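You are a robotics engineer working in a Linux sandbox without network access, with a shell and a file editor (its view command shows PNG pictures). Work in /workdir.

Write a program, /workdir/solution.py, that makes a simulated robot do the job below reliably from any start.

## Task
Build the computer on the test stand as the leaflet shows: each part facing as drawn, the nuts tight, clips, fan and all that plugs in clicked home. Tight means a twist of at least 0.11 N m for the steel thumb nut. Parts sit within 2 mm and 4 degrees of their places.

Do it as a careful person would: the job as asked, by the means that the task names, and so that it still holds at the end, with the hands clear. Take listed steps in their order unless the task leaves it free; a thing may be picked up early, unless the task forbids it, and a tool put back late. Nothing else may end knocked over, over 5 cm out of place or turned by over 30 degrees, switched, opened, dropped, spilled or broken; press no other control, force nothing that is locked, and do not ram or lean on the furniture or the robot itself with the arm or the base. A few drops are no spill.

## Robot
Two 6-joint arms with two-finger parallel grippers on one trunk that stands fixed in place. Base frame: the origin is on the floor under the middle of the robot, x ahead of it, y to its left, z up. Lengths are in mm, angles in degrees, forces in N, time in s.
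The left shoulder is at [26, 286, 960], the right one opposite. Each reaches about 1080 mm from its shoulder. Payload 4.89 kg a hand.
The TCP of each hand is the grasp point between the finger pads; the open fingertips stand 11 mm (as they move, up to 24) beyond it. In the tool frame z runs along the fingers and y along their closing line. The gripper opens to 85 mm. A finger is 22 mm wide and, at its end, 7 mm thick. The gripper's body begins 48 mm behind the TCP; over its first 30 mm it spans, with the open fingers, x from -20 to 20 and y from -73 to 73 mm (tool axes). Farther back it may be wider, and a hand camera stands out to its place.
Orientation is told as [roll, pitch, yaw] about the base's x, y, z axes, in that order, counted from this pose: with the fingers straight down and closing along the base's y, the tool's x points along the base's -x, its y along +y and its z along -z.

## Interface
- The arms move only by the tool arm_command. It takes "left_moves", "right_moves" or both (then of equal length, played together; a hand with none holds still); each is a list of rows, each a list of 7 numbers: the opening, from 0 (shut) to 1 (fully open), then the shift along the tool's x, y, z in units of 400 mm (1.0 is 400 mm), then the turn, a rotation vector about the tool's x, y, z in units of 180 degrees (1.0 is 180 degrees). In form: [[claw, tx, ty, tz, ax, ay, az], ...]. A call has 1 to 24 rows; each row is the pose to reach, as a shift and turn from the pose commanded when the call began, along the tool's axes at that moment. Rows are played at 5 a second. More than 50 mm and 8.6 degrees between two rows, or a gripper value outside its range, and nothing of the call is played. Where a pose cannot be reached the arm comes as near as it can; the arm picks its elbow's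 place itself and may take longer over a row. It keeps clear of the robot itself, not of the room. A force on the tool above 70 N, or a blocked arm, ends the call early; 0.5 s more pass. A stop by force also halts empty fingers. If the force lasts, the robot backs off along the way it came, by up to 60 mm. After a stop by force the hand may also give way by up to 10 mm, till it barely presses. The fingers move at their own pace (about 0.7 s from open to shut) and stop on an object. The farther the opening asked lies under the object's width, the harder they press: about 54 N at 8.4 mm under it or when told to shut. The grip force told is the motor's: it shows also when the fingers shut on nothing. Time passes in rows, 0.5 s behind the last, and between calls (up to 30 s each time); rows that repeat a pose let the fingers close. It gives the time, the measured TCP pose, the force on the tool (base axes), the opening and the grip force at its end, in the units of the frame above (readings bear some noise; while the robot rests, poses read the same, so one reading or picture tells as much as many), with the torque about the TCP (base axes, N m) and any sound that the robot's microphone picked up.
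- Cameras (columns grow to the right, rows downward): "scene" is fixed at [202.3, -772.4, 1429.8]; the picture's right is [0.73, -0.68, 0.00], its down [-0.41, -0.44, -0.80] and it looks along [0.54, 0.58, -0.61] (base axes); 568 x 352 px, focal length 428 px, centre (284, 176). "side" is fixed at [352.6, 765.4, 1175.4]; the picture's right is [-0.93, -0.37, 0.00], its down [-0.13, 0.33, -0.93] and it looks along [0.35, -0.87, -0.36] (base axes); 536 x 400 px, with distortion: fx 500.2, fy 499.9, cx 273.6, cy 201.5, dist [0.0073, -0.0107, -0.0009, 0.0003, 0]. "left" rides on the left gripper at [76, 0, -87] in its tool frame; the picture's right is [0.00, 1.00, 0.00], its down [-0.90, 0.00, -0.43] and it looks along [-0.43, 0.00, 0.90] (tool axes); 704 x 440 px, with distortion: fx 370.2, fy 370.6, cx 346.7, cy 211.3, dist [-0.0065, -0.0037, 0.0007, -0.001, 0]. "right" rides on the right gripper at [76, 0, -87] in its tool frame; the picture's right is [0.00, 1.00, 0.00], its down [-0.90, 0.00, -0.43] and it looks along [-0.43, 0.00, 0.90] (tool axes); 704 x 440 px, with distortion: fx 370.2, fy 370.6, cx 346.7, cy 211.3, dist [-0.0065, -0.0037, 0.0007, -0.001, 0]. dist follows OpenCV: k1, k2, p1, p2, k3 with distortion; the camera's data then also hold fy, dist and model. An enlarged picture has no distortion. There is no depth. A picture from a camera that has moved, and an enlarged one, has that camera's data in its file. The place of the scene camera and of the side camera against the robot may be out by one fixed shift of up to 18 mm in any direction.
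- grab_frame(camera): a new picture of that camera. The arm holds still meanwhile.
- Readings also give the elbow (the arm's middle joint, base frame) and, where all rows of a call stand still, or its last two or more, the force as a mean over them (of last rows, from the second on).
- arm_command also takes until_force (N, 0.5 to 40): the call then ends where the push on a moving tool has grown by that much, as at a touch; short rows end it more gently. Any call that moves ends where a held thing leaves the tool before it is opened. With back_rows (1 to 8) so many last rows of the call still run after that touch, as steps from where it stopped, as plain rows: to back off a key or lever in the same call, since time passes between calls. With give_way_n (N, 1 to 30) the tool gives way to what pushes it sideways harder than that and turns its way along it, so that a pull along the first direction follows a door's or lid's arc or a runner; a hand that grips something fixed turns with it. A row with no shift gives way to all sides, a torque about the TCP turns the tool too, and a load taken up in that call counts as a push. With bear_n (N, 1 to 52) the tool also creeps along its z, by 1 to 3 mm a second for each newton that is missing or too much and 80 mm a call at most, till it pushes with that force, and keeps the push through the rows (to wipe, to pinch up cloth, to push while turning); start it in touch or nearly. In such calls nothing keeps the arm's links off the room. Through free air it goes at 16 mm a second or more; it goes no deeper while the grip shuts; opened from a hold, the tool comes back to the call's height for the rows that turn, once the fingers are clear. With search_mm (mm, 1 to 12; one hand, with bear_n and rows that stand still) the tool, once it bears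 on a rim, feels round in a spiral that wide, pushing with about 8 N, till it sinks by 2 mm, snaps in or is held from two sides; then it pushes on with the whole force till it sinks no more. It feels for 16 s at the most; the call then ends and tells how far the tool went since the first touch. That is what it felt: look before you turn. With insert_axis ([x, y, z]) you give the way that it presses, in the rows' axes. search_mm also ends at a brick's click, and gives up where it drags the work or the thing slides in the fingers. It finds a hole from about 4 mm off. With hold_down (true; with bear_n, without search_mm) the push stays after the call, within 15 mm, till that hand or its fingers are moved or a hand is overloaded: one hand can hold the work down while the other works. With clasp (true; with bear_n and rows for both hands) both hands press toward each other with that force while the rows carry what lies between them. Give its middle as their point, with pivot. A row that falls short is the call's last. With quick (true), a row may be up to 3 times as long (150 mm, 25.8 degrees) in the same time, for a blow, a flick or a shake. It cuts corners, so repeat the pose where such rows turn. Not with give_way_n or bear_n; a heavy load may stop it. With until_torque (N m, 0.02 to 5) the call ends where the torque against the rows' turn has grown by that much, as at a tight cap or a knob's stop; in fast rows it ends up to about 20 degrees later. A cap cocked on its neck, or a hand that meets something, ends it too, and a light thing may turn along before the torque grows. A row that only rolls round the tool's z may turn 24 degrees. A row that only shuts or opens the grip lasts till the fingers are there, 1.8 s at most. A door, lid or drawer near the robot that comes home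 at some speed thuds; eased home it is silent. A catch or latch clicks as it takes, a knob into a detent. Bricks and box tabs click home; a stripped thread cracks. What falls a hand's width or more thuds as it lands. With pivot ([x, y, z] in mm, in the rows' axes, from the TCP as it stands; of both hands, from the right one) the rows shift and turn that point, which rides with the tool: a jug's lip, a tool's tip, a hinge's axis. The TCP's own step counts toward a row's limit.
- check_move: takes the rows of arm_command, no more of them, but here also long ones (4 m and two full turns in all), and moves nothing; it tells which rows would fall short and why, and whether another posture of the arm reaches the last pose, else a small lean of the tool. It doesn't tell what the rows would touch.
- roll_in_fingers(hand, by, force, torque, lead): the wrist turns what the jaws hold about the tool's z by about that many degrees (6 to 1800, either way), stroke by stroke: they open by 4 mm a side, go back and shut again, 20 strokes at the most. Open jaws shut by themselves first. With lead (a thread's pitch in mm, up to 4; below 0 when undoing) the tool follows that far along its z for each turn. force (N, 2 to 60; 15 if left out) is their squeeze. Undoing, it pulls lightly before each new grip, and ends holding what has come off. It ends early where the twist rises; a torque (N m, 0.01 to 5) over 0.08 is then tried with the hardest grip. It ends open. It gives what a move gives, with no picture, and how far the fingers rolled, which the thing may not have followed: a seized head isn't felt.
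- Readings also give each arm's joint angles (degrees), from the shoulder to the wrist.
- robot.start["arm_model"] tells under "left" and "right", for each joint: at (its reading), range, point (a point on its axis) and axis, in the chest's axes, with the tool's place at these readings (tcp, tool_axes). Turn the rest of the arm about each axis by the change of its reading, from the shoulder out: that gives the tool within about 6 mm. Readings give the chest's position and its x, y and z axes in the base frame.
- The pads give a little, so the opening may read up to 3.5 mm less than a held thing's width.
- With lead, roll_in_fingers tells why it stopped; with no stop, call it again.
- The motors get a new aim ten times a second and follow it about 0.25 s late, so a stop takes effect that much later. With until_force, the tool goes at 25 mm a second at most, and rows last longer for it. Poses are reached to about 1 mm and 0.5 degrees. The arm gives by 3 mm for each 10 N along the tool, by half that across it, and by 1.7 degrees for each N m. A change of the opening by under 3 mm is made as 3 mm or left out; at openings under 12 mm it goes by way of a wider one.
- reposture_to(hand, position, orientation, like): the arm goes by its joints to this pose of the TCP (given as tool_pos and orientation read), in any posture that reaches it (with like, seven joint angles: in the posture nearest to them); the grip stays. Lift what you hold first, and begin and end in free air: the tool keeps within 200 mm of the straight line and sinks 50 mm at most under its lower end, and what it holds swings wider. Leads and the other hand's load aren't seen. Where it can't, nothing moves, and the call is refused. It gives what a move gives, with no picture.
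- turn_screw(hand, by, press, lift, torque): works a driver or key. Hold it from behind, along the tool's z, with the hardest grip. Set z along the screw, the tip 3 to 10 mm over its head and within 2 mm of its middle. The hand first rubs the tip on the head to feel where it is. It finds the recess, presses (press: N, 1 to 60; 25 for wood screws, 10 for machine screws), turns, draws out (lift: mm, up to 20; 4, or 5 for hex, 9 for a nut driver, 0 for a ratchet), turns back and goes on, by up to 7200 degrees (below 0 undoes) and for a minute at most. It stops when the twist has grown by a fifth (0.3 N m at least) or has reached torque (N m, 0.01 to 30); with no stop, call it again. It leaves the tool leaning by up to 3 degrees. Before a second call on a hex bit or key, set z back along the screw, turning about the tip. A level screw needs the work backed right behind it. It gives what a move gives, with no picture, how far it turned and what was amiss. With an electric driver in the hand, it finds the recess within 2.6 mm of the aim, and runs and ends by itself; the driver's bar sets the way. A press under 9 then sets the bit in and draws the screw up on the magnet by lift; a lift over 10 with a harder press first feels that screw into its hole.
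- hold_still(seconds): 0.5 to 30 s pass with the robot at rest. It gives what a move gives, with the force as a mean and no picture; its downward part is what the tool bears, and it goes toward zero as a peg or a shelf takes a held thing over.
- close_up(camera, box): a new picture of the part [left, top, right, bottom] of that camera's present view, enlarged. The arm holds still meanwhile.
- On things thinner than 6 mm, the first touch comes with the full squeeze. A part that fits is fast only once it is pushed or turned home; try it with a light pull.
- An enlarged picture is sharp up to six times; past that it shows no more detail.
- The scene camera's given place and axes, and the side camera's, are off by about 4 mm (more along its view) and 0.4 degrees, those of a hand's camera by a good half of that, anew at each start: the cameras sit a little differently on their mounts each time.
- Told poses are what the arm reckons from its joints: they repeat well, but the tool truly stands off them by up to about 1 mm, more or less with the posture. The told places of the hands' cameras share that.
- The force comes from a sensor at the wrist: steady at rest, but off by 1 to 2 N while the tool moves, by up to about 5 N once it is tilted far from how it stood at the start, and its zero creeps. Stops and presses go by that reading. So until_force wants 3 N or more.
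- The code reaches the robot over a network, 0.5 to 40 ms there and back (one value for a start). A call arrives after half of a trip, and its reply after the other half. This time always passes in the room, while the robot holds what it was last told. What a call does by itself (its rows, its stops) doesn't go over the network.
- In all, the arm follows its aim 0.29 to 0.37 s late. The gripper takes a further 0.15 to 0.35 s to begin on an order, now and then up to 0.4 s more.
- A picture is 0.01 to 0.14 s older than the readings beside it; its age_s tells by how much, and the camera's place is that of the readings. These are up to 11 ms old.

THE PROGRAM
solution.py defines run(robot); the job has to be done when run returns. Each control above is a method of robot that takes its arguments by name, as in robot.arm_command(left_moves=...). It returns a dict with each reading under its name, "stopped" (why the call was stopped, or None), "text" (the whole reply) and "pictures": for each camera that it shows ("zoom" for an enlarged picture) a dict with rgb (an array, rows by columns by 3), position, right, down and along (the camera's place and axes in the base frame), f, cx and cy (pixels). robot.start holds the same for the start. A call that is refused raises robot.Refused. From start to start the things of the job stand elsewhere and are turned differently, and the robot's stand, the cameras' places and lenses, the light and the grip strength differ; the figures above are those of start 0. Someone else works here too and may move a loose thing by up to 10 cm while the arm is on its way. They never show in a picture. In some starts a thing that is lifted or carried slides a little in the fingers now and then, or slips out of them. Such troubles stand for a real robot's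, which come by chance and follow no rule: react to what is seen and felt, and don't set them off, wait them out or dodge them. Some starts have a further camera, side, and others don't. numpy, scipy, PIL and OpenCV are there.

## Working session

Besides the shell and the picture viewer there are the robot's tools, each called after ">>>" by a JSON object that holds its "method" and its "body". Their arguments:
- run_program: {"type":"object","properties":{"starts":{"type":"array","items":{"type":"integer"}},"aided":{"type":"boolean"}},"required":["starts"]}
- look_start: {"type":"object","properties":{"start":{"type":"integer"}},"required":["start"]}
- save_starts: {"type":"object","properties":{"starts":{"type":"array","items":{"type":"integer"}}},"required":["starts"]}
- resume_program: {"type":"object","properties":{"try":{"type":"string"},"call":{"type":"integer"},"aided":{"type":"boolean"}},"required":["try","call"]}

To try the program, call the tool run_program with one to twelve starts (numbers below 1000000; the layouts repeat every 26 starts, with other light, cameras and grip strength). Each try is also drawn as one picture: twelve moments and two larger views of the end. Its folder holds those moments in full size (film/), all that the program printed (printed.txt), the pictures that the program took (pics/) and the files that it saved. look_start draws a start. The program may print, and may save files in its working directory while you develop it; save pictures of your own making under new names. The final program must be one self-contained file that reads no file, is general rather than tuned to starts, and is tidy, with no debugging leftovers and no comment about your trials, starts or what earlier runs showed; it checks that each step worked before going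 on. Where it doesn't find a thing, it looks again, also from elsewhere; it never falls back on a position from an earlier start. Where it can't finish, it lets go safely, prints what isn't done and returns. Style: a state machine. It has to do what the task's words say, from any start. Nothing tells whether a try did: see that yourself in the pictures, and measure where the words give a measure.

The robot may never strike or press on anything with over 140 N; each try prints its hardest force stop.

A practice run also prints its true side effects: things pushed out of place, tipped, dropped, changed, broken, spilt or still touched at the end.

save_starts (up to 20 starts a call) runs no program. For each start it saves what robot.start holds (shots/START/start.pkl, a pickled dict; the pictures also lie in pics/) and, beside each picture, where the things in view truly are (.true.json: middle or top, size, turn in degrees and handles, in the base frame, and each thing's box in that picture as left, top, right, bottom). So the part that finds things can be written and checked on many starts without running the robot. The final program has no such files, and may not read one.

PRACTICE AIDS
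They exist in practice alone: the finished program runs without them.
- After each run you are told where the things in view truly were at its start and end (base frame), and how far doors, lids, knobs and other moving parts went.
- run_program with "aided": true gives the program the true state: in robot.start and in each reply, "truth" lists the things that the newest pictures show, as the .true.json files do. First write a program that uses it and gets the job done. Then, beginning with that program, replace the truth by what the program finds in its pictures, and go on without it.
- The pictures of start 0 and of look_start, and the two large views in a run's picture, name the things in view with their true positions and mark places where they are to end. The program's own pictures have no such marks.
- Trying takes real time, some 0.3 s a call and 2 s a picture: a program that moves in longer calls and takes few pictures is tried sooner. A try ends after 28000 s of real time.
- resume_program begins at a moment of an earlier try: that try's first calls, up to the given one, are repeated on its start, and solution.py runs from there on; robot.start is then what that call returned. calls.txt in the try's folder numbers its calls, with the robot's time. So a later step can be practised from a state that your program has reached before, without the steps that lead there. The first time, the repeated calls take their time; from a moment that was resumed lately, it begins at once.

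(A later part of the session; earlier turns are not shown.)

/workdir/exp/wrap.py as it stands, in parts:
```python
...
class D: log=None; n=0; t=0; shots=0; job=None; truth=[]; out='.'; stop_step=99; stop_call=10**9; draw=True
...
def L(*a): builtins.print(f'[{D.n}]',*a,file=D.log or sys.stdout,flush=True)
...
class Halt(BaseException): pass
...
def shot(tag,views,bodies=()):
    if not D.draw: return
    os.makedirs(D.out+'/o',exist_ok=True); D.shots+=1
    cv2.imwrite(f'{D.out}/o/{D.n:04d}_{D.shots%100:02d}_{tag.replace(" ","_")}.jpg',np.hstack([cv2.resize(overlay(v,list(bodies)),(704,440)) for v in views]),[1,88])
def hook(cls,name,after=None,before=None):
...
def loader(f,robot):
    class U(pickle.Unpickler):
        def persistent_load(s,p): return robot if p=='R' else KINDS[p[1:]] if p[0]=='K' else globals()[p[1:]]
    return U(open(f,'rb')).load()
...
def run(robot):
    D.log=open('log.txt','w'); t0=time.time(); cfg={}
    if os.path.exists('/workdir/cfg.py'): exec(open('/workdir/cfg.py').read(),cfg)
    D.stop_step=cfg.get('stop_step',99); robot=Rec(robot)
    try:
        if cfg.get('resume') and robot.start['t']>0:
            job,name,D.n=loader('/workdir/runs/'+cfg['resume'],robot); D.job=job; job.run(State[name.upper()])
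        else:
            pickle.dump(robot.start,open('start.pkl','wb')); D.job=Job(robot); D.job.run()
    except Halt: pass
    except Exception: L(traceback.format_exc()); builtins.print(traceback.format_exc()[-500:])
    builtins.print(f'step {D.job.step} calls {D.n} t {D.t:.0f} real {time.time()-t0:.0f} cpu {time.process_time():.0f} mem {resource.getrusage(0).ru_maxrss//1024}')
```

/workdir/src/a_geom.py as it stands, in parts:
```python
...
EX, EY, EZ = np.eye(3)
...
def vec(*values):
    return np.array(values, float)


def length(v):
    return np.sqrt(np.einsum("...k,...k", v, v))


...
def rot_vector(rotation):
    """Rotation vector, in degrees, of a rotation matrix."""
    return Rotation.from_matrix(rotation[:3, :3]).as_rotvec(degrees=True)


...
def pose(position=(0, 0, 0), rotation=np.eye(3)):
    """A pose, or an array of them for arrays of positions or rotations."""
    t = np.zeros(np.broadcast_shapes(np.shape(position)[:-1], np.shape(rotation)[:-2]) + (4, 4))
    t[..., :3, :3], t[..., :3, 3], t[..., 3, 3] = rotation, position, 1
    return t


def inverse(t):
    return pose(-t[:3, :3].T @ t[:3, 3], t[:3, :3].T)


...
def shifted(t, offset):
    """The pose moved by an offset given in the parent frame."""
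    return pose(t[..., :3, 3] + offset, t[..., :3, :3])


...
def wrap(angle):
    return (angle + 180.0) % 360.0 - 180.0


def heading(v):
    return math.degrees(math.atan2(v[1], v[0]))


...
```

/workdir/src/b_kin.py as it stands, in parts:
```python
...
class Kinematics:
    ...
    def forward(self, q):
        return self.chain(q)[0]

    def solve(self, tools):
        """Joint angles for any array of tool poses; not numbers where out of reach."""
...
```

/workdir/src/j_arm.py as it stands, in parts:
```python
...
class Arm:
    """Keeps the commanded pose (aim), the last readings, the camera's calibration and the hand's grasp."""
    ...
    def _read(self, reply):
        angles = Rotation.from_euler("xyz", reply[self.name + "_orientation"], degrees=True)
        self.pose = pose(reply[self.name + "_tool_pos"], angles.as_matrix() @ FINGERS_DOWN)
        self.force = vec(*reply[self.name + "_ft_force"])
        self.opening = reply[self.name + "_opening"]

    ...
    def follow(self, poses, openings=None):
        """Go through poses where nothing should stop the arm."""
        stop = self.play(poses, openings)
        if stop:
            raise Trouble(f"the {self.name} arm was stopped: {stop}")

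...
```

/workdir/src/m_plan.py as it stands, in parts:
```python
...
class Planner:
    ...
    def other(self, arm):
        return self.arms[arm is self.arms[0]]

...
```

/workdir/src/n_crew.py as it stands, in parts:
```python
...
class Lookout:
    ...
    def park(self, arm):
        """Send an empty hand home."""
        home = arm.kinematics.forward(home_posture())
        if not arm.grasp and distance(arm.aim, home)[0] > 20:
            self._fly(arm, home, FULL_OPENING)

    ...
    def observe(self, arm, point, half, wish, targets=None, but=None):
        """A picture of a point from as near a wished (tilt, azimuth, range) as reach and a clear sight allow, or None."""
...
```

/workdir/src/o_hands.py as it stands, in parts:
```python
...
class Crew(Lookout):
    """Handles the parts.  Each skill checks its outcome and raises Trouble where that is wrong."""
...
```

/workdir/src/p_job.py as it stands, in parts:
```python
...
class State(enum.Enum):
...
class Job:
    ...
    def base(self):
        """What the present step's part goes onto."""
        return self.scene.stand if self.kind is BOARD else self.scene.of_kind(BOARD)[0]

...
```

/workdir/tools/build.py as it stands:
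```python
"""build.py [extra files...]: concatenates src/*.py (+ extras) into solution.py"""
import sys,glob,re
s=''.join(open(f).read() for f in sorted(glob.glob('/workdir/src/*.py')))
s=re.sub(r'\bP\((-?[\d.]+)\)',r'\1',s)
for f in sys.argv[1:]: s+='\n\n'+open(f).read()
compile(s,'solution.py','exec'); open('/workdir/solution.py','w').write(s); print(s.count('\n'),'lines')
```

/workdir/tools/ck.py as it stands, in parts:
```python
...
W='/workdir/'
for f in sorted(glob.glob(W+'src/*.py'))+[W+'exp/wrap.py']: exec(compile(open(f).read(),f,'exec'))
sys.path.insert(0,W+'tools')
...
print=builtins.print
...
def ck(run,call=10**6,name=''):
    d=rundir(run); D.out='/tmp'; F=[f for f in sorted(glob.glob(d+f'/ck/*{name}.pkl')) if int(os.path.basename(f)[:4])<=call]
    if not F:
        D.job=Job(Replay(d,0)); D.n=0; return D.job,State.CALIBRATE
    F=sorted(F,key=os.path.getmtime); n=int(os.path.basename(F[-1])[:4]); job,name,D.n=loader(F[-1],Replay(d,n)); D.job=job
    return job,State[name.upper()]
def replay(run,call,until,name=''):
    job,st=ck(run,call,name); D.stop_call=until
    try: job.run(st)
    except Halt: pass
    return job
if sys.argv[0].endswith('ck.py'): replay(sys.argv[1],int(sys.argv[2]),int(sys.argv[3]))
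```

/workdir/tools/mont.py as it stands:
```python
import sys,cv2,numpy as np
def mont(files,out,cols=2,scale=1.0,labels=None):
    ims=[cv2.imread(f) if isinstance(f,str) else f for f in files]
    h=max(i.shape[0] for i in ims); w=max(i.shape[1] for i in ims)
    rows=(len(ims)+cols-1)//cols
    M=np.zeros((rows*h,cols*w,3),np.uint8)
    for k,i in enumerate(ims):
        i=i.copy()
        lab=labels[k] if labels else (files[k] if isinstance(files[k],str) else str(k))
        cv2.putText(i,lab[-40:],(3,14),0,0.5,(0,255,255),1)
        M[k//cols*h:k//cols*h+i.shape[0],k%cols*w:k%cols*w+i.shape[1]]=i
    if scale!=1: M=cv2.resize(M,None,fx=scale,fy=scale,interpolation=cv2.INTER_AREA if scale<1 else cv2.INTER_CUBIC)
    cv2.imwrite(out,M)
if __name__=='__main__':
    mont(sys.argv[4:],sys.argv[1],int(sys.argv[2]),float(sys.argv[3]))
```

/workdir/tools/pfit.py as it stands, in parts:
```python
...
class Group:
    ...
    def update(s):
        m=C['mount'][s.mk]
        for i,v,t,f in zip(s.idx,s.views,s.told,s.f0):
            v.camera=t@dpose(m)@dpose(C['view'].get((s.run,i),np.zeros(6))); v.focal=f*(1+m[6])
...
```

```bash
cd /workdir; tools/lg 030_start0 813 880 170; sed -n 812,816p runs/030_start0/calls.txt | cut -c1-150; ls runs/030_start0/ck | tail -12
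```

```text
[813]   grips True 6.5 6.4
[813] INSERT memory module step 11 t=2020 cpu=40 r3/t0/w6 in part [  0.  -19.   42.2][180.  -0. -90.]
[820]   register [-1.5  0.7  0.1] [-0.1  0.1 -0.1]
[820]   register [-0.6  0.9  0.5] [-0.1 -0.1 -0.1]
[820]   held 2 1.59 change in tool [-0.3 -0.8 -0.6] [ 1.5  0.4 -0. ]
[822]   feel {'until_force': 4.0} True [ 0.2 -0.2 16. ] F [ 1.1  0.2 -0.6]
[822]   touch at [ 0.2 -0.2 12. ] F [ 1.1  0.2 -0.6]
[823]     at [ 0.2  0.  12. ] [-0.1  0.1 -0. ] F [1.  1.3 4.5]
[824]     at [ 0.1 -0.1 12.1] [-0.  0. -0.] F [ 2.7  1.6 -0.8]
[824]   left 12.0 F [ 2.7  1.6 -0.8]
[824] >> insert: the memory module stands 12.0 mm over its seat
[825] INSERT memory module step 11 t=2044 cpu=40 r3/t2/w6 in part [  0.3 -19.6  41.6][178.5   0.4 -90.1]
[832]   register [-1.4  0.6  0.1] [-0.1  0.1 -0.1]
[832]   register [-1.3  1.1 -0.1] [ 0.1 -0.2  0.1]
[832]   held 2 1.66 change in tool [0.2 0.5 0. ] [-1.   0.1  0. ]
[836]   feel {'until_force': 4.0} True [-0.2  0.3 16.2] F [ 1.  -0.1 -1.1]
[836]   touch at [-0.2  0.3 12.2] F [ 1.  -0.1 -1.1]
[837]     at [-0.   0.  12.2] [ 0.1 -0.1 -0. ] F [-2.7  0.1  2.8]
[838]     at [-0.  -0.1 12.4] [0.2 0.  0.1] F [-1.6  0.8  0.4]
[838]   left 12.2 F [-1.6  0.8  0.4]
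[838] >> insert: the memory module stands 12.2 mm over its seat
[839] INSERT memory module step 11 t=2069 cpu=41 r3/t1/w6 in part [  0.1 -19.4  41.5][179.4   0.4 -90. ]
[846]   register [-1.4  0.7 -0. ] [-0.1  0.1 -0.1]
[846]   register [-1.3  1.1 -0.1] [ 0.1 -0.2  0. ]
[846]   held 2 1.60 change in tool [-0.2 -0.1  0.2] [0.2 0.  0.1]
[848]   feel {'until_force': 4.0} True [ 0.3 -0.1 15.7] F [ 1.1 -0.3 -0.7]
[848]   touch at [ 0.3 -0.1 11.7] F [ 1.1 -0.3 -0.7]
[849]     at [ 0.5 -0.  11.6] [-0.3  0.1 -0.1] F [ 1.3 -2.2  3.9]
[850]     at [ 0.5 -0.  11.7] [-0.1  0.2 -0.1] F [ 2.6 -2.1 -0.2]
[850]   left 11.6 F [ 2.6 -2.1 -0.2]
[850] >> insert: the memory module stands 11.6 mm over its seat
[851] INSERT memory module step 11 t=2092 cpu=42 r3/t1/w6 in part [  0.2 -19.6  41.7][179.3   0.4 -90. ]
[858]   register [-1.4  0.5  0.1] [-0.2  0.1 -0.1]
[858]   register [-0.8  1.4 -0.3] [ 0.1 -0.2  0. ]
[858]   held 2 1.65 change in tool [-0.1 -0.1 -0.5] [ 0.1 -0.2 -0.1]
[860]   feel {'until_force': 4.0} True [ 0.6 -0.1 10.2] F [ 0.4 -0.2 -0.5]
[860]   touch at [ 0.6 -0.1  6.2] F [ 0.4 -0.2 -0.5]
[861]     at [0.4 0.5 6. ] [-0.  -0.1  0. ] F [-1.  -0.4  5.1]
[862]     at [-0.4  0.   6. ] [-0.   0.1 -0.4] F [ 1.  -0.7 -0.2]
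[862]   left 6.0 F [ 1.  -0.7 -0.2]
[862] >> insert: the memory module stands 6.0 mm over its seat
[863] INSERT memory module step 11 t=2115 cpu=42 r3/t1/w6 in part [  0.1 -19.5  41.3][179.1   0.3 -90.1]
[870]   register [-1.5  0.6  0.1] [-0.1  0.1 -0.1]
[870]   register [-1.4  1.1 -0.1] [ 0.1 -0.1  0. ]
[870]   held 2 1.68 change in tool [0.2 0.3 0.5] [-0.5  0.1  0. ]
[872]   feel {'until_force': 4.0} True [-0.2  0.5 19.1] F [ 0.3  0.2 -0.7]
[872]   touch at [-0.2  0.5 15.1] F [ 0.3  0.2 -0.7]
[873]     at [ 0.2  0.2 14.9] [-0.2 -0.2  0.2] F [-3.6  0.3  4.4]
[874]     at [ 0.6 -0.3 15.2] [-0.1 -0.2  0.2] F [-1.1 -0.1  0.3]
[874]   left 14.9 F [-1.1 -0.1  0.3]
[874] >> insert: the memory module stands 14.9 mm over its seat
[875] INSERT memory module step 11 t=2137 cpu=43 r3/t1/w6 in part [  0.1 -19.4  41.8][179.6   0.4 -90. ]
812 2017.8 s arm_command
813 2019.8 s arm_command
814 2023.2 s arm_command
815 2023.2 s close_up
816 2028.9 s arm_command
0875_carry.pkl
0889_carry.pkl
0894_choose.pkl
0894_locate.pkl
0898_locate.pkl
0908_carry.pkl
0913_choose.pkl
0913_locate.pkl
0917_choose.pkl
0917_locate.pkl
0921_choose.pkl
0921_locate.pkl
```

```bash
cd /workdir; python - <<'E'
import re
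p='exp/wrap.py'; s=open(p).read()
s=s.replace("""job,name,D.n=loader('/workdir/runs/'+cfg['resume'],robot); D.job=job; job.run(State[name.upper()])""",
"""job,name,D.n=loader('/workdir/runs/'+cfg['resume'],robot); D.job=job
            if cfg.get('exp'): exec(open('/workdir/exp/'+cfg['exp']).read(),globals())
            job.run(State[name.upper()])""")
open(p,'w').write(s)
E
cat > exp/x_dimm.py <<'E'
def raw(arm,goal,tag,n=3,**k):
    down=arm.pose[:3,:3].T@-EZ
    if k.pop('axis',True) and 'bear_n' in k: k['insert_axis']=down.tolist()
    try: rep=arm.robot.arm_command(**{arm.name+'_moves':[[arm.asked/85,0,0,0,0,0,0]]*n},**k)
    except arm.robot.Refused as e: return
    arm._read(rep); L(tag,k,'at',arm.pose[:3,3]-goal[:3,3],rot_vector(arm.pose@inverse(goal)),'F',arm.force,'T',np.round(np.array(rep[arm.name+'_torque'])*100),'t',rep['t'],rep['stopped'])
def relax(arm,goal):
    for _ in range(4):
        arm.aim=arm.pose; along=arm.pose[:3,2]; f=arm.force
        if length(f)<2.5: break
        arm.follow([shifted(arm.aim,0.15*(f+along*(f@along)))]*3); L('relax',arm.pose[:3,3]-goal[:3,3],'F',arm.force)
    arm.aim=arm.pose
def watch(tag,point):
    c=D.job.crew; w=c.other(c.holder); ns=heading(w.kinematics.base-point); vs=[]
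    for side in (ns-50,ns+60):
        v=c.observe(w,point,45,(62,side,230))
        if v: vs.append(v)
    c.park(w); shot(tag,vs,[])
def xbear(arm,goal,point,forces,most):
    L('touch',arm.pose[:3,3]-goal[:3,3],arm.force)
    watch('stuck',point+vec(-67,0,12)); watch('stuck2',point+vec(67,0,12))
    raw(arm,goal,'search',bear_n=10,search_mm=3)
    raw(arm,goal,'still')
    raw(arm,goal,'bear',bear_n=16)
    raw(arm,goal,'bear',bear_n=16,axis=False)
    raw(arm,goal,'search',bear_n=25,search_mm=3)
    raw(arm,goal,'search',bear_n=40,search_mm=3)
    raw(arm,goal,'still')
    relax(arm,goal)
    watch('end',point+vec(-67,0,12))
    raise Halt()
Crew._bear=staticmethod(xbear)
E
cat > cfg.py <<'E'
stop_step=99
resume="030_start0/ck/0813_carry.pkl"
exp="x_dimm.py"
E
python tools/build.py exp/wrap.py
```

```text
2908 lines
```

>>> {"method": "resume_program", "body": {"try": "030_start0", "call": 813}}

```text
start 0: the program ran to its end; ended at 2127 s after 38 calls; force stops 0; side effects: wd memory is still touched; picture: runs/031_start0/film.png
truly, at the start (base frame, mm): mainboard middle [836.0, 263.0, 766.0], turned 94.0 degrees; processor middle [699.0, 20.0, 756.0], turned 1.0 degrees; finned cooler middle [685.0, -168.0, 758.0], turned 89.0 degrees; steel thumb nut middle [649.0, 299.0, 745.0], turned 78.0 degrees; steel thumb nut middle [627.0, -105.0, 745.0], turned 45.0 degrees; steel thumb nut middle [637.0, 115.0, 745.0], turned 32.0 degrees; steel thumb nut middle [632.0, -62.0, 745.0], turned 166.0 degrees; storage stick middle [693.0, -298.0, 745.0], turned -86.0 degrees; cooler clip middle [807.0, -142.0, 752.0], turned 101.0 degrees; cooler clip middle [638.0, 160.0, 746.0], turned 169.0 degrees; cooler fan middle [676.0, -454.0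, 747.0], turned 30.0 degrees; desktop memory module middle [890.0, -453.0, 764.0], turned -90.0 degrees; desktop memory module middle [890.0, -491.0, 764.0], turned -90.0 degrees; power module middle [924.0, -538.0, 745.0], turned -109.0 degrees; network card middle [1029.0, -461.0, 744.0], turned -151.0 degrees; graphics card middle [719.0, -553.0, 748.0], turned -20.0 degrees
truly, at the end (base frame, mm): mainboard middle [866.0, -121.0, 773.0], turned -90.0 degrees; processor middle [914.0, -98.0, 767.0], turned -90.0 degrees; finned cooler middle [913.0, -98.0, 788.0], turned -90.0 degrees; steel thumb nut middle [948.0, -223.0, 765.0], turned -56.0 degrees; steel thumb nut middle [948.0, -17.0, 765.0], turned 91.0 degrees; steel thumb nut middle [782.0, -223.0, 765.0], turned 145.0 degrees; steel thumb nut middle [782.0, -17.0, 765.0], turned -166.0 degrees; storage stick middle [864.0, -81.0, 767.0], turned -90.0 degrees; cooler clip middle [914.0, -53.0, 793.0], turned 141.0 degrees; cooler clip middle [914.0, -145.0, 793.0], turned -15.0 degrees; cooler fan middle [913.0, -98.0, 809.0], turned 90.0 degrees; desktop memory module middle [878.0, -175.0, 777.0], turned -90.0 degrees; desktop memory module middle [890.0, -491.0, 764.0], turned -90.0 degrees; power module middle [924.0, -538.0, 745.0], turned -109.0 degrees; network card middle [1029.0, -461.0, 744.0], turned -151.0 degrees; graphics card middle [719.0, -553.0, 748.0], turned -20.0 degrees
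step 11 calls 851 t 2128 real 208 cpu 3 mem 118
```

```bash
cd /workdir; tools/lg 031_start0 820 880 330; ls runs/031_start0/o; python tools/mont.py v/a.png 1 1 runs/031_start0/o/*stuck* runs/031_start0/o/*end*
```

```text
[820]   register [-1.6  0.6  0.1] [-0.1  0.1 -0.1]
[820]   register [-1.3  1.1 -0.2] [ 0.1 -0.2  0. ]
[820]   held 2 1.37 change in tool [-0.1 -0.6 -0.8] [ 1.2  0.4 -0. ]
[823]   feel {'until_force': 4.0} True [-0.2 -0.1 16.4] F [ 1.   0.  -0.1]
[823] touch [-0.2 -0.1 12.4] [ 1.   0.  -0.1]
[838] STOP stopped in row 3 (right hand): it sank and bears again, or is held from two sides; the commanded pose is now the measured one
[838] TXT the right tool went since the first touch: [-0.8, -0.3, -6.3]
[838] search {'bear_n': 10, 'search_mm': 3, 'insert_axis': [0.0069812602979615525, -0.022686780698465716, 0.9997182463005224]} at [-1.1 -0.3  5.8] [ 0.3 -1.2  0.3] F [1. 0. 1.] T [-4. 17.  3.] t 2079.6 stopped in row 3 (right hand): it sank and bears again, or is held from two sides; the commanded pose is now the measured one
[839] still {} at [-1.1 -0.3  5.8] [ 0.3 -1.2  0.3] F [ 0.7 -0.5 -0.4] T [1. 4. 2.] t 2080.8 None
[840] bear {'bear_n': 16, 'insert_axis': [0.02966624408511076, -0.027909349296834494, 0.9991701467636582]} at [-1.2 -0.5  4.5] [ 0.2 -1.7  0.5] F [-4.3 -2.4 14.2] T [ 3. -6. 11.] t 2082.1 None
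[841] bear {'bear_n': 16} at [-1.2 -0.5  4.2] [ 0.1 -1.7  0.5] F [-7.2 -3.7 14.1] T [  1. -55.  14.] t 2083.3 None
[842] TXT the right tool went since the first touch: [1.0, -4.5, -0.2]
[842] search {'bear_n': 25, 'search_mm': 3, 'insert_axis': [0.038387809087519945, -0.02441416959508405, 0.9989646262187877]} at [-0.5 -5.2  3.9] [ 4.9  3.1 -0.7] F [-9.1 -2.9  4.2] T [  0. -27.   6.] t 2100.1 None
[843] STOP stopped in row 3 (right hand): it sank and bears again, or is held from two sides; the commanded pose is now the measured one
[843] TXT the right tool went since the first touch: [2.7, -1.8, -5.3]
[843] TXT heard: snap
[843] search {'bear_n': 40, 'search_mm': 3, 'insert_axis': [-0.04710645070964265, -0.10787946291716248, 0.9930473320956281]} at [ 2.6 -6.9 -1.2] [9.  8.7 0.9] F [0.7 2.1 1.2] T [ 4. 47.  7.] t 2107.5 stopped in row 3 (right hand): it sank and bears again, or is held from two sides; the commanded pose is now the measured one
[844] still {} at [ 2.3 -6.9 -1.2] [8.9 7.9 0.7] F [1.8 1.2 0.7] T [ 5. 21.  8.] t 2109.6 None
0820_01_held_memory_module.jpg
0830_02_stuck.jpg
0837_03_stuck2.jpg
0851_04_end.jpg
```

View /workdir/v/a.png

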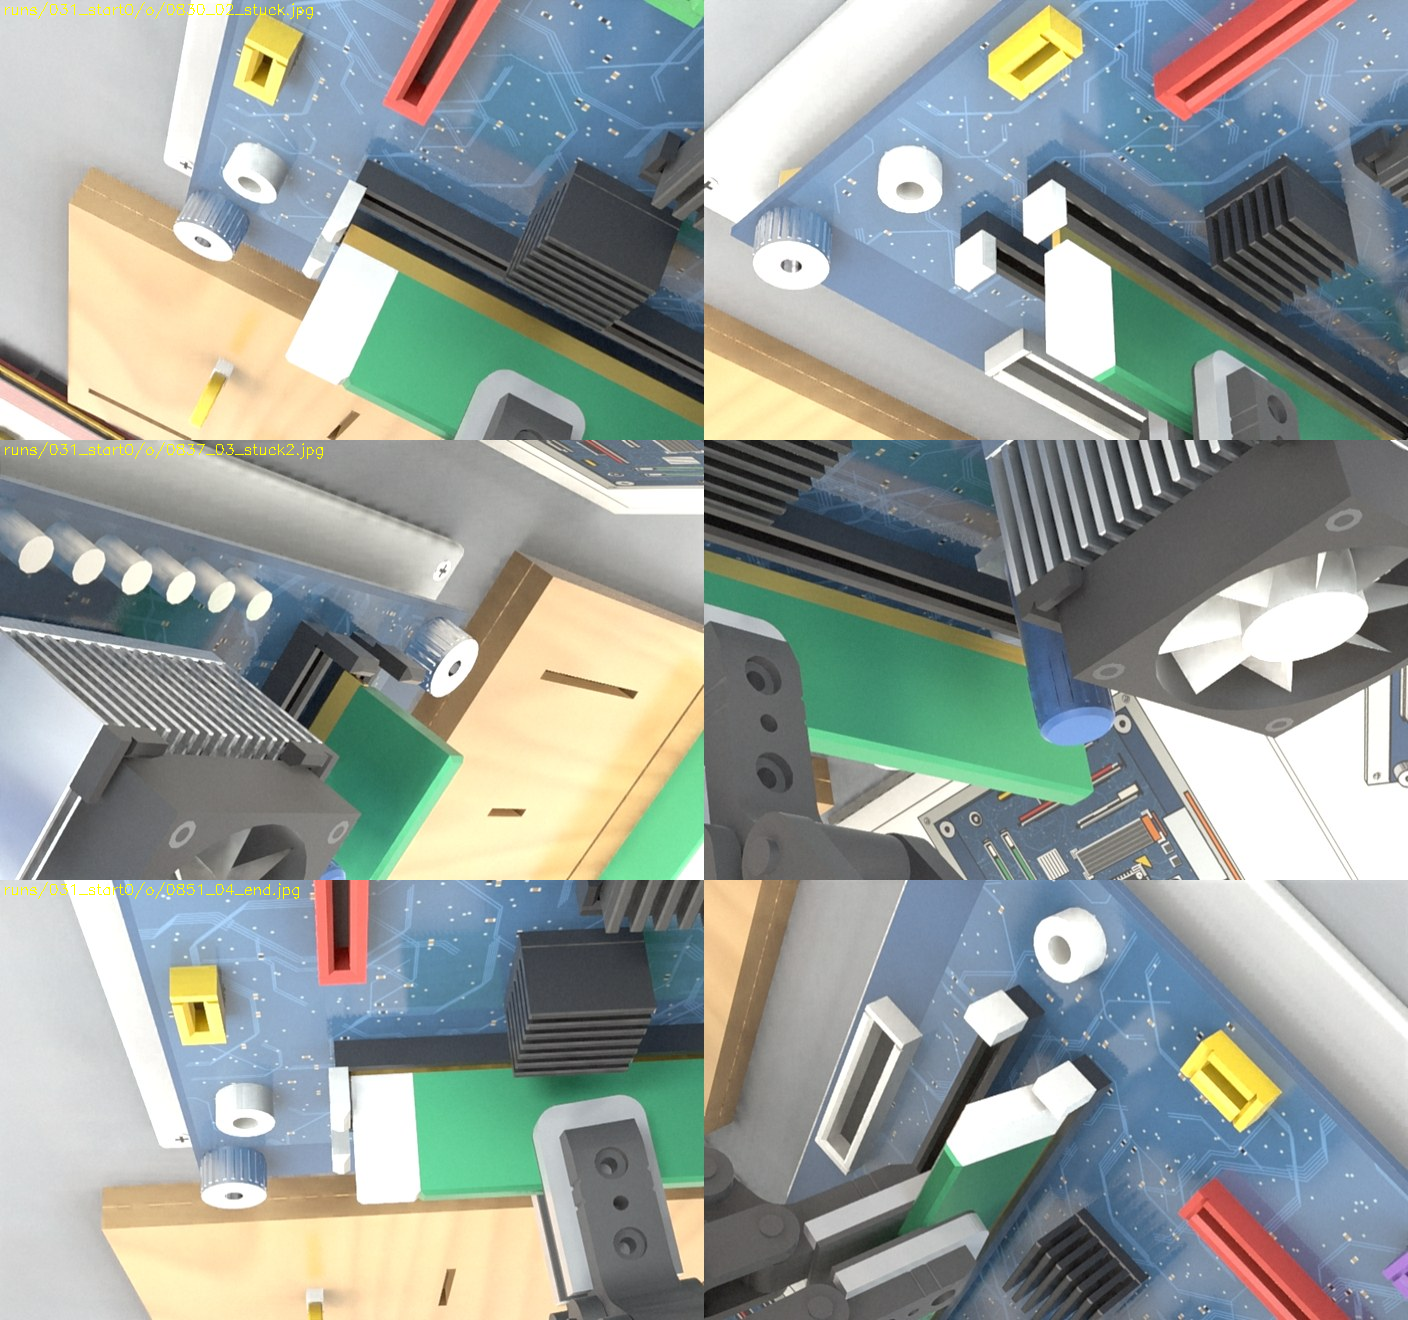

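```bash
cd /workdir; for s in 0 8 11; do grep -E "INSERT|PRESS|touch at|    at |snap|  left " runs/030_start$s/log.txt | grep -A60 "INSERT storage" | cut -c1-100 | awk '/INSERT memory/{exit} {print}' | sed 's/ in part.*//' | head -48; echo; done | head -120
```

```text
[592] INSERT storage stick step 6 t=1594 cpu=26 r3/t0/w22
[601]   touch at [ 0.4 -0.3  1.5] F [ 0.1 -0.4  0.9]
[602]     at [ 0.3 -0.3  1. ] [-0.1 -0.4 -0.2] F [ 0.3 -2.   5.2]
[603]     at [ 0.4 -0.5  0.7] [ 0.  -0.4 -0.2] F [-1.  -1.   7.3]
[604]     at [ 0.3 -0.4  0.7] [-0.1 -0.4 -0.2] F [-0.5 -2.4 10.4]
[605]     at [ 0.5 -0.5  0.7] [ 0.  -0.4 -0.2] F [-2.3 -1.8 12.4]
[606]     at [ 0.6 -0.5  0.6] [ 0.  -0.4 -0.1] F [-3.6 -2.  15.9]
[607]     at [ 0.6 -0.5  0.6] [ 0.  -0.4 -0.1] F [-4.9 -2.3 19.4]
[608]     at [ 0.1 -0.4  0.8] [-0.1 -0.3 -0.2] F [ 0.7 -1.7  2.3]
[608]   left 0.6 F [ 0.7 -1.7  2.3]
[611] PRESS storage stick step 6 t=1627 cpu=27 
[616]   touch at [-0.   0.3  1.3] F [ 0.3 -0.3  0. ]
[617]     at [0.3 0.  1.2] [ 0.4 -0.1  0.4] F [-1.7  0.4  6.3]
[618]     at [0.3 0.  1.1] [ 0.4 -0.2  0.3] F [-2.1 -0.8 11.2]
[619]     at [0.3 0.  1. ] [ 0.4 -0.2  0.3] F [-3.5 -1.4 16.4]
[620]     at [0.3 0.1 0.9] [ 0.4 -0.3  0.2] F [-4.8 -1.8 21.5]
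[621] TXT heard: snap
[621]     at [ 0.1 -0.1 -0.4] [ 0.4 -0.1  0.3] F [-7.  -2.9 24.4]
[622]     at [ 0.2  0.  -0.3] [ 0.3 -0.1  0.3] F [ 0.5 -0.1  1.6]
[622]   left -0.4 F [ 0.5 -0.1  1.6]
[639] INSERT cooler step 7 t=1676 cpu=29 r3/t10/w58
[667] INSERT cooler clip step 8 t=1738 cpu=31 l9/t60/w13
[675]   touch at [-0.2  0.3  2.4] F [3.5 2.7 3.2]
[676]     at [0.6 0.1 2.2] [ 0.  -0.1 -0.1] F [2.6 2.6 5.1]
[677]     at [0.6 0.  2.2] [ 0.2  0.  -0.1] F [3.2 2.  5.4]
[678]     at [ 0.7 -0.1  2.2] [ 0.2 -0.1 -0. ] F [1.8 5.1 8.4]
[679]     at [ 0.7 -0.1  2.2] [ 0.3 -0.1 -0.1] F [ 1.6  5.3 10.1]
[680]     at [ 0.7 -0.3  2.3] [ 0.6  0.1 -0. ] F [ 1.4  4.7 11.8]
[681]     at [ 0.7 -0.3  2.2] [ 0.5 -0.  -0. ] F [ 1.   5.1 13.5]
[682]     at [0.1 0.4 2.2] [-0.2 -0.1 -0. ] F [3.  2.3 2.6]
[682]   left 2.2 F [3.  2.3 2.6]
[692] PRESS cooler clip step 8 t=1793 cpu=32 
[696]   touch at [ 0.1 -0.4  0.1] F [ 1.  -0.1  1.3]
[697]     at [ 0.5 -0.3 -0.2] [ 0.2 -0.3  0.2] F [-0.1 -0.6  6. ]
[698]     at [ 0.8 -0.3 -0.3] [ 0.1 -0.4  0.2] F [-1.1 -0.7 10.6]
[699]     at [ 1.  -0.2 -0.4] [ 0.2 -0.5  0.2] F [-2.  -1.5 15.5]
[700] TXT heard: snap
[700]     at [ 1.1 -0.2 -1.4] [ 0.2 -0.5  0.3] F [-4.1 -1.6 18.6]
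[701]     at [ 0.1 -0.5 -1.2] [ 0.1 -0.2  0.2] F [ 1.  -0.4  0.1]
[701]   left -1.4 F [ 1.  -0.4  0.1]
[720] INSERT cooler clip step 9 t=1852 cpu=34 r5/t40/w13
[730]   touch at [0.3 0.2 1.6] F [1.1 0.6 1. ]
[731]     at [0.5 0.3 1.6] [0.1 0.2 0. ] F [0.7 0.8 5.7]
[732]     at [0.4 0.4 1.6] [-0.2  0.1  0.2] F [-0.1  0.5  5.2]
[733]     at [0.6 0.5 1.7] [-0.3  0.3  0.3] F [-2.6 -0.8  7.2]
[734]     at [0.6 0.6 1.6] [-0.4  0.2  0.3] F [-3.2 -1.2 10.5]
[735]     at [0.5 0.7 1.6] [-0.4  0.1  0.2] F [-1.8 -2.2 11.9]
[736]     at [0.4 1.1 1.4] [-0.8  0.4  0.4] F [-5.1 -3.4 15.4]

[641] INSERT storage stick step 6 t=1569 cpu=43 r3/t10/w22
[651]   touch at [ 0.8 -0.2  1.5] F [ 1.3 -0.7  0.6]
[652]     at [ 0.5 -0.1  1.4] [ 0.1 -0.4 -0. ] F [ 3.  -1.4  4.7]
[653]     at [0.5 0.  1.3] [ 0.1 -0.4 -0. ] F [ 2.9 -1.6  6.7]
[654]     at [0.6 0.3 1.3] [-0.1 -0.3 -0. ] F [ 2.  -1.8  8.2]
[655] TXT heard: snap
[655]     at [1.  0.1 0.3] [-0.1 -0.2 -0.1] F [ 1.9 -2.6 10.5]
[656]     at [1.  0.1 0.3] [-0.1 -0.2 -0.1] F [ 7.1  1.2 -0.8]
[656]   left 0.3 F [ 7.1  1.2 -0.8]
[669] INSERT cooler step 7 t=1624 cpu=45 r3/t10/w58
[678]   touch at [-0.1 -0.5 15.4] F [ 1.1 -0.5  0.9]
[679]     at [ 0.2 -0.3 15.1] [-0.6 -0.  -0.1] F [-0.4 -1.9  3.3]
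[680]     at [ 0.1 -0.4 15.3] [-0.3 -0.  -0. ] F [ 0.5 -1.   0.6]
[680]   left 15.1 F [ 0.5 -1.   0.6]
[681] INSERT cooler step 7 t=1649 cpu=45 r3/t10/w58
[690]   touch at [ 0.7 -0.2  6.6] F [ 1.8 -0.7 -2.7]
[691]     at [ 0.6 -0.3  5.3] [ 0.  -0.1  0.2] F [ 5.1 -0.3 -1.5]
[692]     at [0.7 0.1 3. ] [-0.1 -0.1  0.2] F [ 5.4 -0.1 -1.9]
[693]     at [0.7 0.1 3. ] [ 0.  -0.1  0.2] F [ 5.3 -0.1 -1.6]
[693]   left 3.0 F [ 5.3 -0.1 -1.6]
[694] INSERT cooler step 7 t=1672 cpu=46 r3/t10/w58
[704]   touch at [ 0.6  0.4 15.2] F [ 1.5 -0.5 -0.7]
[705]     at [-0.2  0.1 15.3] [-0.1 -0.4  0.1] F [2.8 0.2 3.4]
[706]     at [-0.2 -0.  15.4] [-0.  -0.2  0.2] F [ 1.3 -0.3  0.1]
[706]   left 15.3 F [ 1.3 -0.3  0.1]
[707] INSERT cooler step 7 t=1696 cpu=47 r3/t10/w58
[716]   touch at [ 0.  -0.  15.6] F [ 0.5 -1.  -1. ]
[717]     at [ 0.6 -0.5 14.7] [-0.1 -0.4  0.4] F [ 2.6 -2.8  2.6]
[718]     at [ 0.9 -0.3 12.1] [-0.3 -0.4  0.4] F [ 4.2 -2.1 -0.3]
[719]     at [ 0.9 -0.3 12.1] [-0.3 -0.4  0.4] F [ 4.1 -2.2 -0.3]
[719]   left 12.1 F [ 4.1 -2.2 -0.3]
[720] INSERT cooler step 7 t=1719 cpu=47 r3/t10/w58
[745] INSERT cooler clip step 8 t=1769 cpu=49 l9/t60/w13
[752]   touch at [ 0.2 -0.3  2.1] F [ 0.2 -2.3  1.4]
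[753]     at [ 0.1 -0.5  2.2] [ 0.1 -0.1 -0.1] F [ 0.1 -1.8  4.4]
[754]     at [ 0.1 -0.5  2.2] [ 0.1 -0.1 -0.1] F [ 0.  -2.   4.1]
[755]     at [ 0.5 -0.8  2.1] [ 0.1 -0.2 -0.2] F [-1.4 -0.8  7.1]
[756]     at [ 0.8 -1.1  2. ] [ 0.2  0.2 -0.3] F [-2.9 -1.   8.8]
[757]     at [ 0.8 -1.1  2. ] [ 0.2  0.2 -0.3] F [-3.9 -0.6 10.7]
[758]     at [ 0.9 -1.3  2.1] [ 0.6  0.2 -0.5] F [-3.7 -0.6 12.1]
[759]     at [ 0.1 -0.4  2. ] [-0.3  0.   0. ] F [ 0.  -2.9  2.1]
[759]   left 2.1 F [ 0.  -2.9  2.1]
[769] PRESS cooler clip step 8 t=1820 cpu=50 
[775]   touch at [ 0.5  0.1 -0.2] F [ 0.8 -1.1  1.1]
[776]     at [ 0.7  0.1 -0.4] [-0.1 -0.3 -0.2] F [ 0.  -1.5  6.3]
[777]     at [ 0.9 -0.  -0.5] [-0.1 -0.4 -0.2] F [-0.8 -1.8 11.3]
[778]     at [ 1.2 -0.  -0.4] [-0.1 -0.4 -0.2] F [-2.2 -2.2 16. ]
[779]     at [ 1.3 -0.  -0.5] [-0.2 -0.2 -0.2] F [-2.1 -2.3 19.2]

[643] INSERT storage stick step 6 t=1571 cpu=43 r3/t10/w22
[654]   touch at [ 0.8 -0.4  0.5] F [-1.1 -0.4  0.7]
[655]     at [ 0.7 -0.3  0.4] [ 0.  -0.2  0. ] F [ 0.  -1.3  4.9]
[656]     at [ 0.7 -0.3  0.4] [ 0.  -0.3  0. ] F [ 0.  -1.2  6.9]
[657]     at [ 0.7 -0.2  0.3] [ 0.  -0.3  0. ] F [-0.2 -1.7  8.5]
[658]     at [ 0.9 -0.1  0.3] [ 0.  -0.3  0. ] F [-1.4 -1.7 11.9]
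[659] TXT heard: snap
[659]     at [ 1.3 -0.6 -0.5] [ 0.  -0.2  0. ] F [-2.6 -2.8 14.3]
[660]     at [ 1.3 -0.6 -0.5] [-0.1 -0.2  0. ] F [ 1.9 -1.8  0.3]
[660]   left -0.5 F [ 1.9 -1.8  0.3]
[673] INSERT cooler step 7 t=1625 cpu=46 r3/t10/w58
[683]   touch at [ 0.7 -0.5 13.8] F [ 1.5 -2.  -3. ]
[684]     at [ 0.5 -0.5 13.7] [-0.2 -0.3  0.2] F [ 2.6 -4.8 -0.8]
[685]     at [ 0.5 -0.5 13.8] [-0.1 -0.3  0.3] F [ 5.3 -2.5 -3.8]
[685]   left 13.7 F [ 5.3 -2.5 -3.8]
[686] INSERT cooler step 7 t=1650 cpu=46 r3/t10/w58
[711] INSERT cooler clip step 8 t=1702 cpu=48 l7/t50/w13
[720]   touch at [-0.5  0.1 11.9] F [-0.1 -0.8 -1.5]
[721]     at [ 0.3 -0.6  9.7] [0.5 0.4 0. ] F [-1.5 -0.6 -0.7]
[722]     at [ 0.5 -0.5  7.4] [0.5 0.4 0. ] F [-1.3 -1.1 -0.5]
[723]     at [ 0.6 -0.8  3.3] [ 0.5  0.4 -0. ] F [-2.2 -0.7 -0.5]
[724]     at [ 0.8 -0.9  2.2] [ 0.7  0.1 -0.2] F [-4.9  0.2  6.2]
```

```bash
cd /workdir; cat src/b_kin.py; sed -n 1,135p src/a_geom.py | grep -E "^def |^[A-Z_]+ =|\"\"\""
```

```text
# ----------------------------------------------------------------------------
# Arm kinematics: base turn, three parallel joints and a wrist.
# ----------------------------------------------------------------------------

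class Kinematics:
    """Closed-form kinematics of one arm, in the posture family that the arm starts in."""

    def __init__(self, model, chest):
        moving = [0, 1, 3, 4, 5, 6]
        points = apply(chest, np.array(model["point"])[moving])
        axes = np.array(model["axis"])[moving] @ chest[:3, :3].T
        tcp = apply(chest, model["tcp"])
        self.limits = np.array(model["range"], float)[moving]
        self.limits[2, 0], self.limits[4, 0] = 10.0, 12.0
        self.base = points[0]
        self.mirror = 1.0 if axes[0][2] > 0 else -1.0
        across = unit(axes[1])

        def in_plane(a, b):
            return float(np.linalg.norm((b - a) - across * ((b - a) @ across)))

        self.upper = in_plane(points[1], points[2])
        self.fore = in_plane(points[2], points[3])
        self.offset = abs(float((points[4] - points[0]) @ across))
        self.wrist = abs(float((points[5] - points[4]) @ axes[4]))
        self.hand = abs(float((tcp - points[4]) @ axes[5]))

    def _frame(self, turn, pitch):
        """The arm plane's normal, and the directions along and across the last link in that plane."""
        out = EX * np.cos(turn) + EY * self.mirror * np.sin(turn)
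        inward = -EX * np.sin(turn) + EY * self.mirror * np.cos(turn)
        return out, inward, out * np.cos(pitch) - EZ * np.sin(pitch), -out * np.sin(pitch) - EZ * np.cos(pitch)

    def chain(self, q):
        """Tool poses, and the joint centres from the shoulder to the wrist, for any array of postures."""
        a1, a2, a3, a4, a5, a6 = np.moveaxis(np.radians(q), -1, 0)[..., None]
        out, inward, link, down = self._frame(a1, a2 + a3 - a4)
        elbow = self.base + self.upper * (out * np.sin(a2) + EZ * np.cos(a2))
        first = elbow + self.fore * (out * np.sin(a2 + a3) + EZ * np.cos(a2 + a3))
        second = first + inward * self.offset
        third = second + link * self.wrist
        z = down * np.sin(a5) + inward * np.cos(a5)
        x = -link * np.cos(a6) + (inward * np.sin(a5) - down * np.cos(a5)) * np.sin(a6)
        return pose(third + z * self.hand, np.stack([x, np.cross(z, x), z], -1)), (elbow, first, second, third, inward)

    def forward(self, q):
        return self.chain(q)[0]

    def solve(self, tools):
        """Joint angles for any array of tool poses; not numbers where out of reach."""
        x, z = tools[..., :3, 0], tools[..., :3, 2]
        third = tools[..., :3, 3] - z * self.hand - self.base
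        with np.errstate(invalid="ignore", divide="ignore"):
            a1 = (np.arctan2(self.mirror * third[..., 1], third[..., 0])
                  - np.arcsin(self.offset / np.hypot(third[..., 0], third[..., 1])))[..., None]
            out = self._frame(a1, 0.0)[0]
            pitch = np.arctan2(-dot(z, out), -z[..., 2:])
            _, inward, link, down = self._frame(a1, pitch)
            a5 = np.arccos(np.clip(dot(z, inward), -1, 1))
            a6 = np.arctan2(dot(x, inward * np.sin(a5) - down * np.cos(a5)), -dot(x, link))
            first = third - link * self.wrist
            reach, height = dot(first, out), first[..., 2:]
            cosine = (reach ** 2 + height ** 2 - self.upper ** 2 - self.fore ** 2) / (2 * self.upper * self.fore)
            a3 = np.arccos(cosine)
        a2 = np.arctan2(reach, height) - np.arctan2(self.fore * np.sin(a3), self.upper + self.fore * cosine)
        return np.degrees(np.concatenate([a1, a2, a3, a2 + a3 - pitch, a5, a6], -1))

    def margin(self, q):
        """Degrees to the nearest joint limit or singular posture; far below 0 out of reach."""
        return np.nan_to_num(np.minimum(q - self.limits[:, 0], self.limits[:, 1] - q).min(-1), nan=-180.0)

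    def ease(self, tools):
        """The margin with which tool poses are reached."""
        return self.margin(self.solve(tools))
FINGERS_DOWN = np.diag([-1.0, 1.0, -1.0])
def vec(*values):
def length(v):
def unit(v):
def dot(a, b):
def rot_from_vector(v):
    """Rotation matrix of a rotation vector given in degrees."""
def rot_vector(rotation):
    """Rotation vector, in degrees, of a rotation matrix."""
def rot(axis, angle):
def pose(position=(0, 0, 0), rotation=np.eye(3)):
    """A pose, or an array of them for arrays of positions or rotations."""
def inverse(t):
def apply(t, points):
def shifted(t, offset):
    """The pose moved by an offset given in the parent frame."""
def backed(tool, way):
    """The tool's pose drawn back along its fingers."""
def turned(t, axis, angle, point=None):
    """The pose turned about an axis of the parent frame through a point (its own origin by default)."""
def frame_zy(z, y):
    """Rotation with the given z axis and a y axis as near to the given one as can be."""
def angle_between(a, b):
def rot_between(a, b):
    """The smallest rotation that takes direction a to direction b."""
def distance(a, b):
    """Shift and turn between two poses."""
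def blend(a, b, share):
def line_of_poses(a, b, step, turn_step):
    """Poses from a (left out) to b in even steps."""
def wrap(angle):
def heading(v):
def direction(angle):
    """The level unit vector with a heading, or an array of them."""
def yaws(count):
    """Evenly spread rotations about z."""
```

```bash
cd /workdir; export OMP_NUM_THREADS=1; cat > /tmp/comp.py <<'E'
exec(open('/workdir/tools/ck.py').read().replace("if sys.argv[0].endswith('ck.py')","if 0"))
D.log=open('/dev/null','w'); D.draw=False
rows=[]; base={}
oread=Arm._read
def rd(s,r): oread(s,r); s.torque=vec(*r[s.name+'_torque'])
Arm._read=rd
def a_p(r,x,arm,poses,openings=None,**k):
    if D.bear is not None and not r: rows.append((D.run,D.n,arm.name,arm.kinematics,arm.aim,arm.pose,arm.force-base['f'],arm.torque-base['t']))
hook(Arm,'play',a_p)
hook(Arm,'settle',lambda r,x,arm,g:base.update(f=arm.force,t=arm.torque))
for s in (0,8,11,13,12,6):
    run=D.run=f'030_start{s}'; log=open(W+'runs/'+run+'/log.txt').read()
    ns=[int(n) for n in re.findall(r'\[(\d+)\]   left ',log)]
    cks=sorted({int(os.path.basename(f)[:4]) for f in glob.glob(W+'runs/'+run+'/ck/*')})
    todo={}
    for n in ns: todo[max(c for c in cks if c<n)]=n
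    for c,n in todo.items(): D.bear=None; replay(run,c,n)
import pickle
pickle.dump([(a,b,c,k.solve(p),np.array([(lambda d:np.r_[d[0][:3,3]-d[1][:3,3],rot_vector(d[0]@inverse(d[1]))]/0.02)(k.forward(k.solve(p)+np.array([e,-e])*0.01)) for e in np.eye(6)]).T,np.r_[p[:3,3]-aim[:3,3],rot_vector(p@inverse(aim))],f,t,p) for a,b,c,k,aim,p,f,t in rows],open('/tmp/comp.pkl','wb'))
print(len(rows))
E
time python /tmp/comp.py
```

```text
insert: the memory module stands 12.0 mm over its seat
insert: the memory module stands 12.2 mm over its seat
insert: the memory module stands 11.6 mm over its seat
insert: the memory module stands 6.0 mm over its seat
insert: the memory module stands 14.9 mm over its seat
insert: the memory module stands 11.6 mm over its seat
insert: the thumb nut stands 4.0 mm over its seat
insert: the thumb nut stands 3.5 mm over its seat
insert: the cooler stands 15.1 mm over its seat
insert: the cooler stands 3.0 mm over its seat
insert: the cooler stands 15.3 mm over its seat
insert: the cooler stands 12.1 mm over its seat
insert: the memory module stands 12.6 mm over its seat
insert: the memory module stands 11.7 mm over its seat
insert: the memory module stands 12.5 mm over its seat
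insert: the memory module stands 5.7 mm over its seat
insert: the memory module stands 10.9 mm over its seat
insert: the memory module stands 15.2 mm over its seat
insert: the thumb nut stands 3.3 mm over its seat
insert: the thumb nut stands 3.7 mm over its seat
insert: the thumb nut stands 3.0 mm over its seat
insert: the cooler stands 13.7 mm over its seat
insert: the cooler clip stands 11.5 mm over its seat
insert: the cooler clip stands 11.9 mm over its seat
insert: the cooler clip stands 12.3 mm over its seat
insert: the cooler clip stands 11.7 mm over its seat
insert: the memory module stands 12.3 mm over its seat
insert: the memory module stands 12.8 mm over its seat
insert: the memory module stands 12.3 mm over its seat
insert: the memory module stands 5.1 mm over its seat
insert: the memory module stands 12.2 mm over its seat
insert: the memory module stands 5.0 mm over its seat
insert: the memory module stands 12.2 mm over its seat
insert: the memory module stands 11.7 mm over its seat
insert: the memory module stands 12.1 mm over its seat
insert: the memory module stands 8.2 mm over its seat
insert: the memory module stands 14.9 mm over its seat
insert: the thumb nut stands 5.6 mm over its seat
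222
real	0m26.385s
user	0m24.487s
sys	0m0.632s
```

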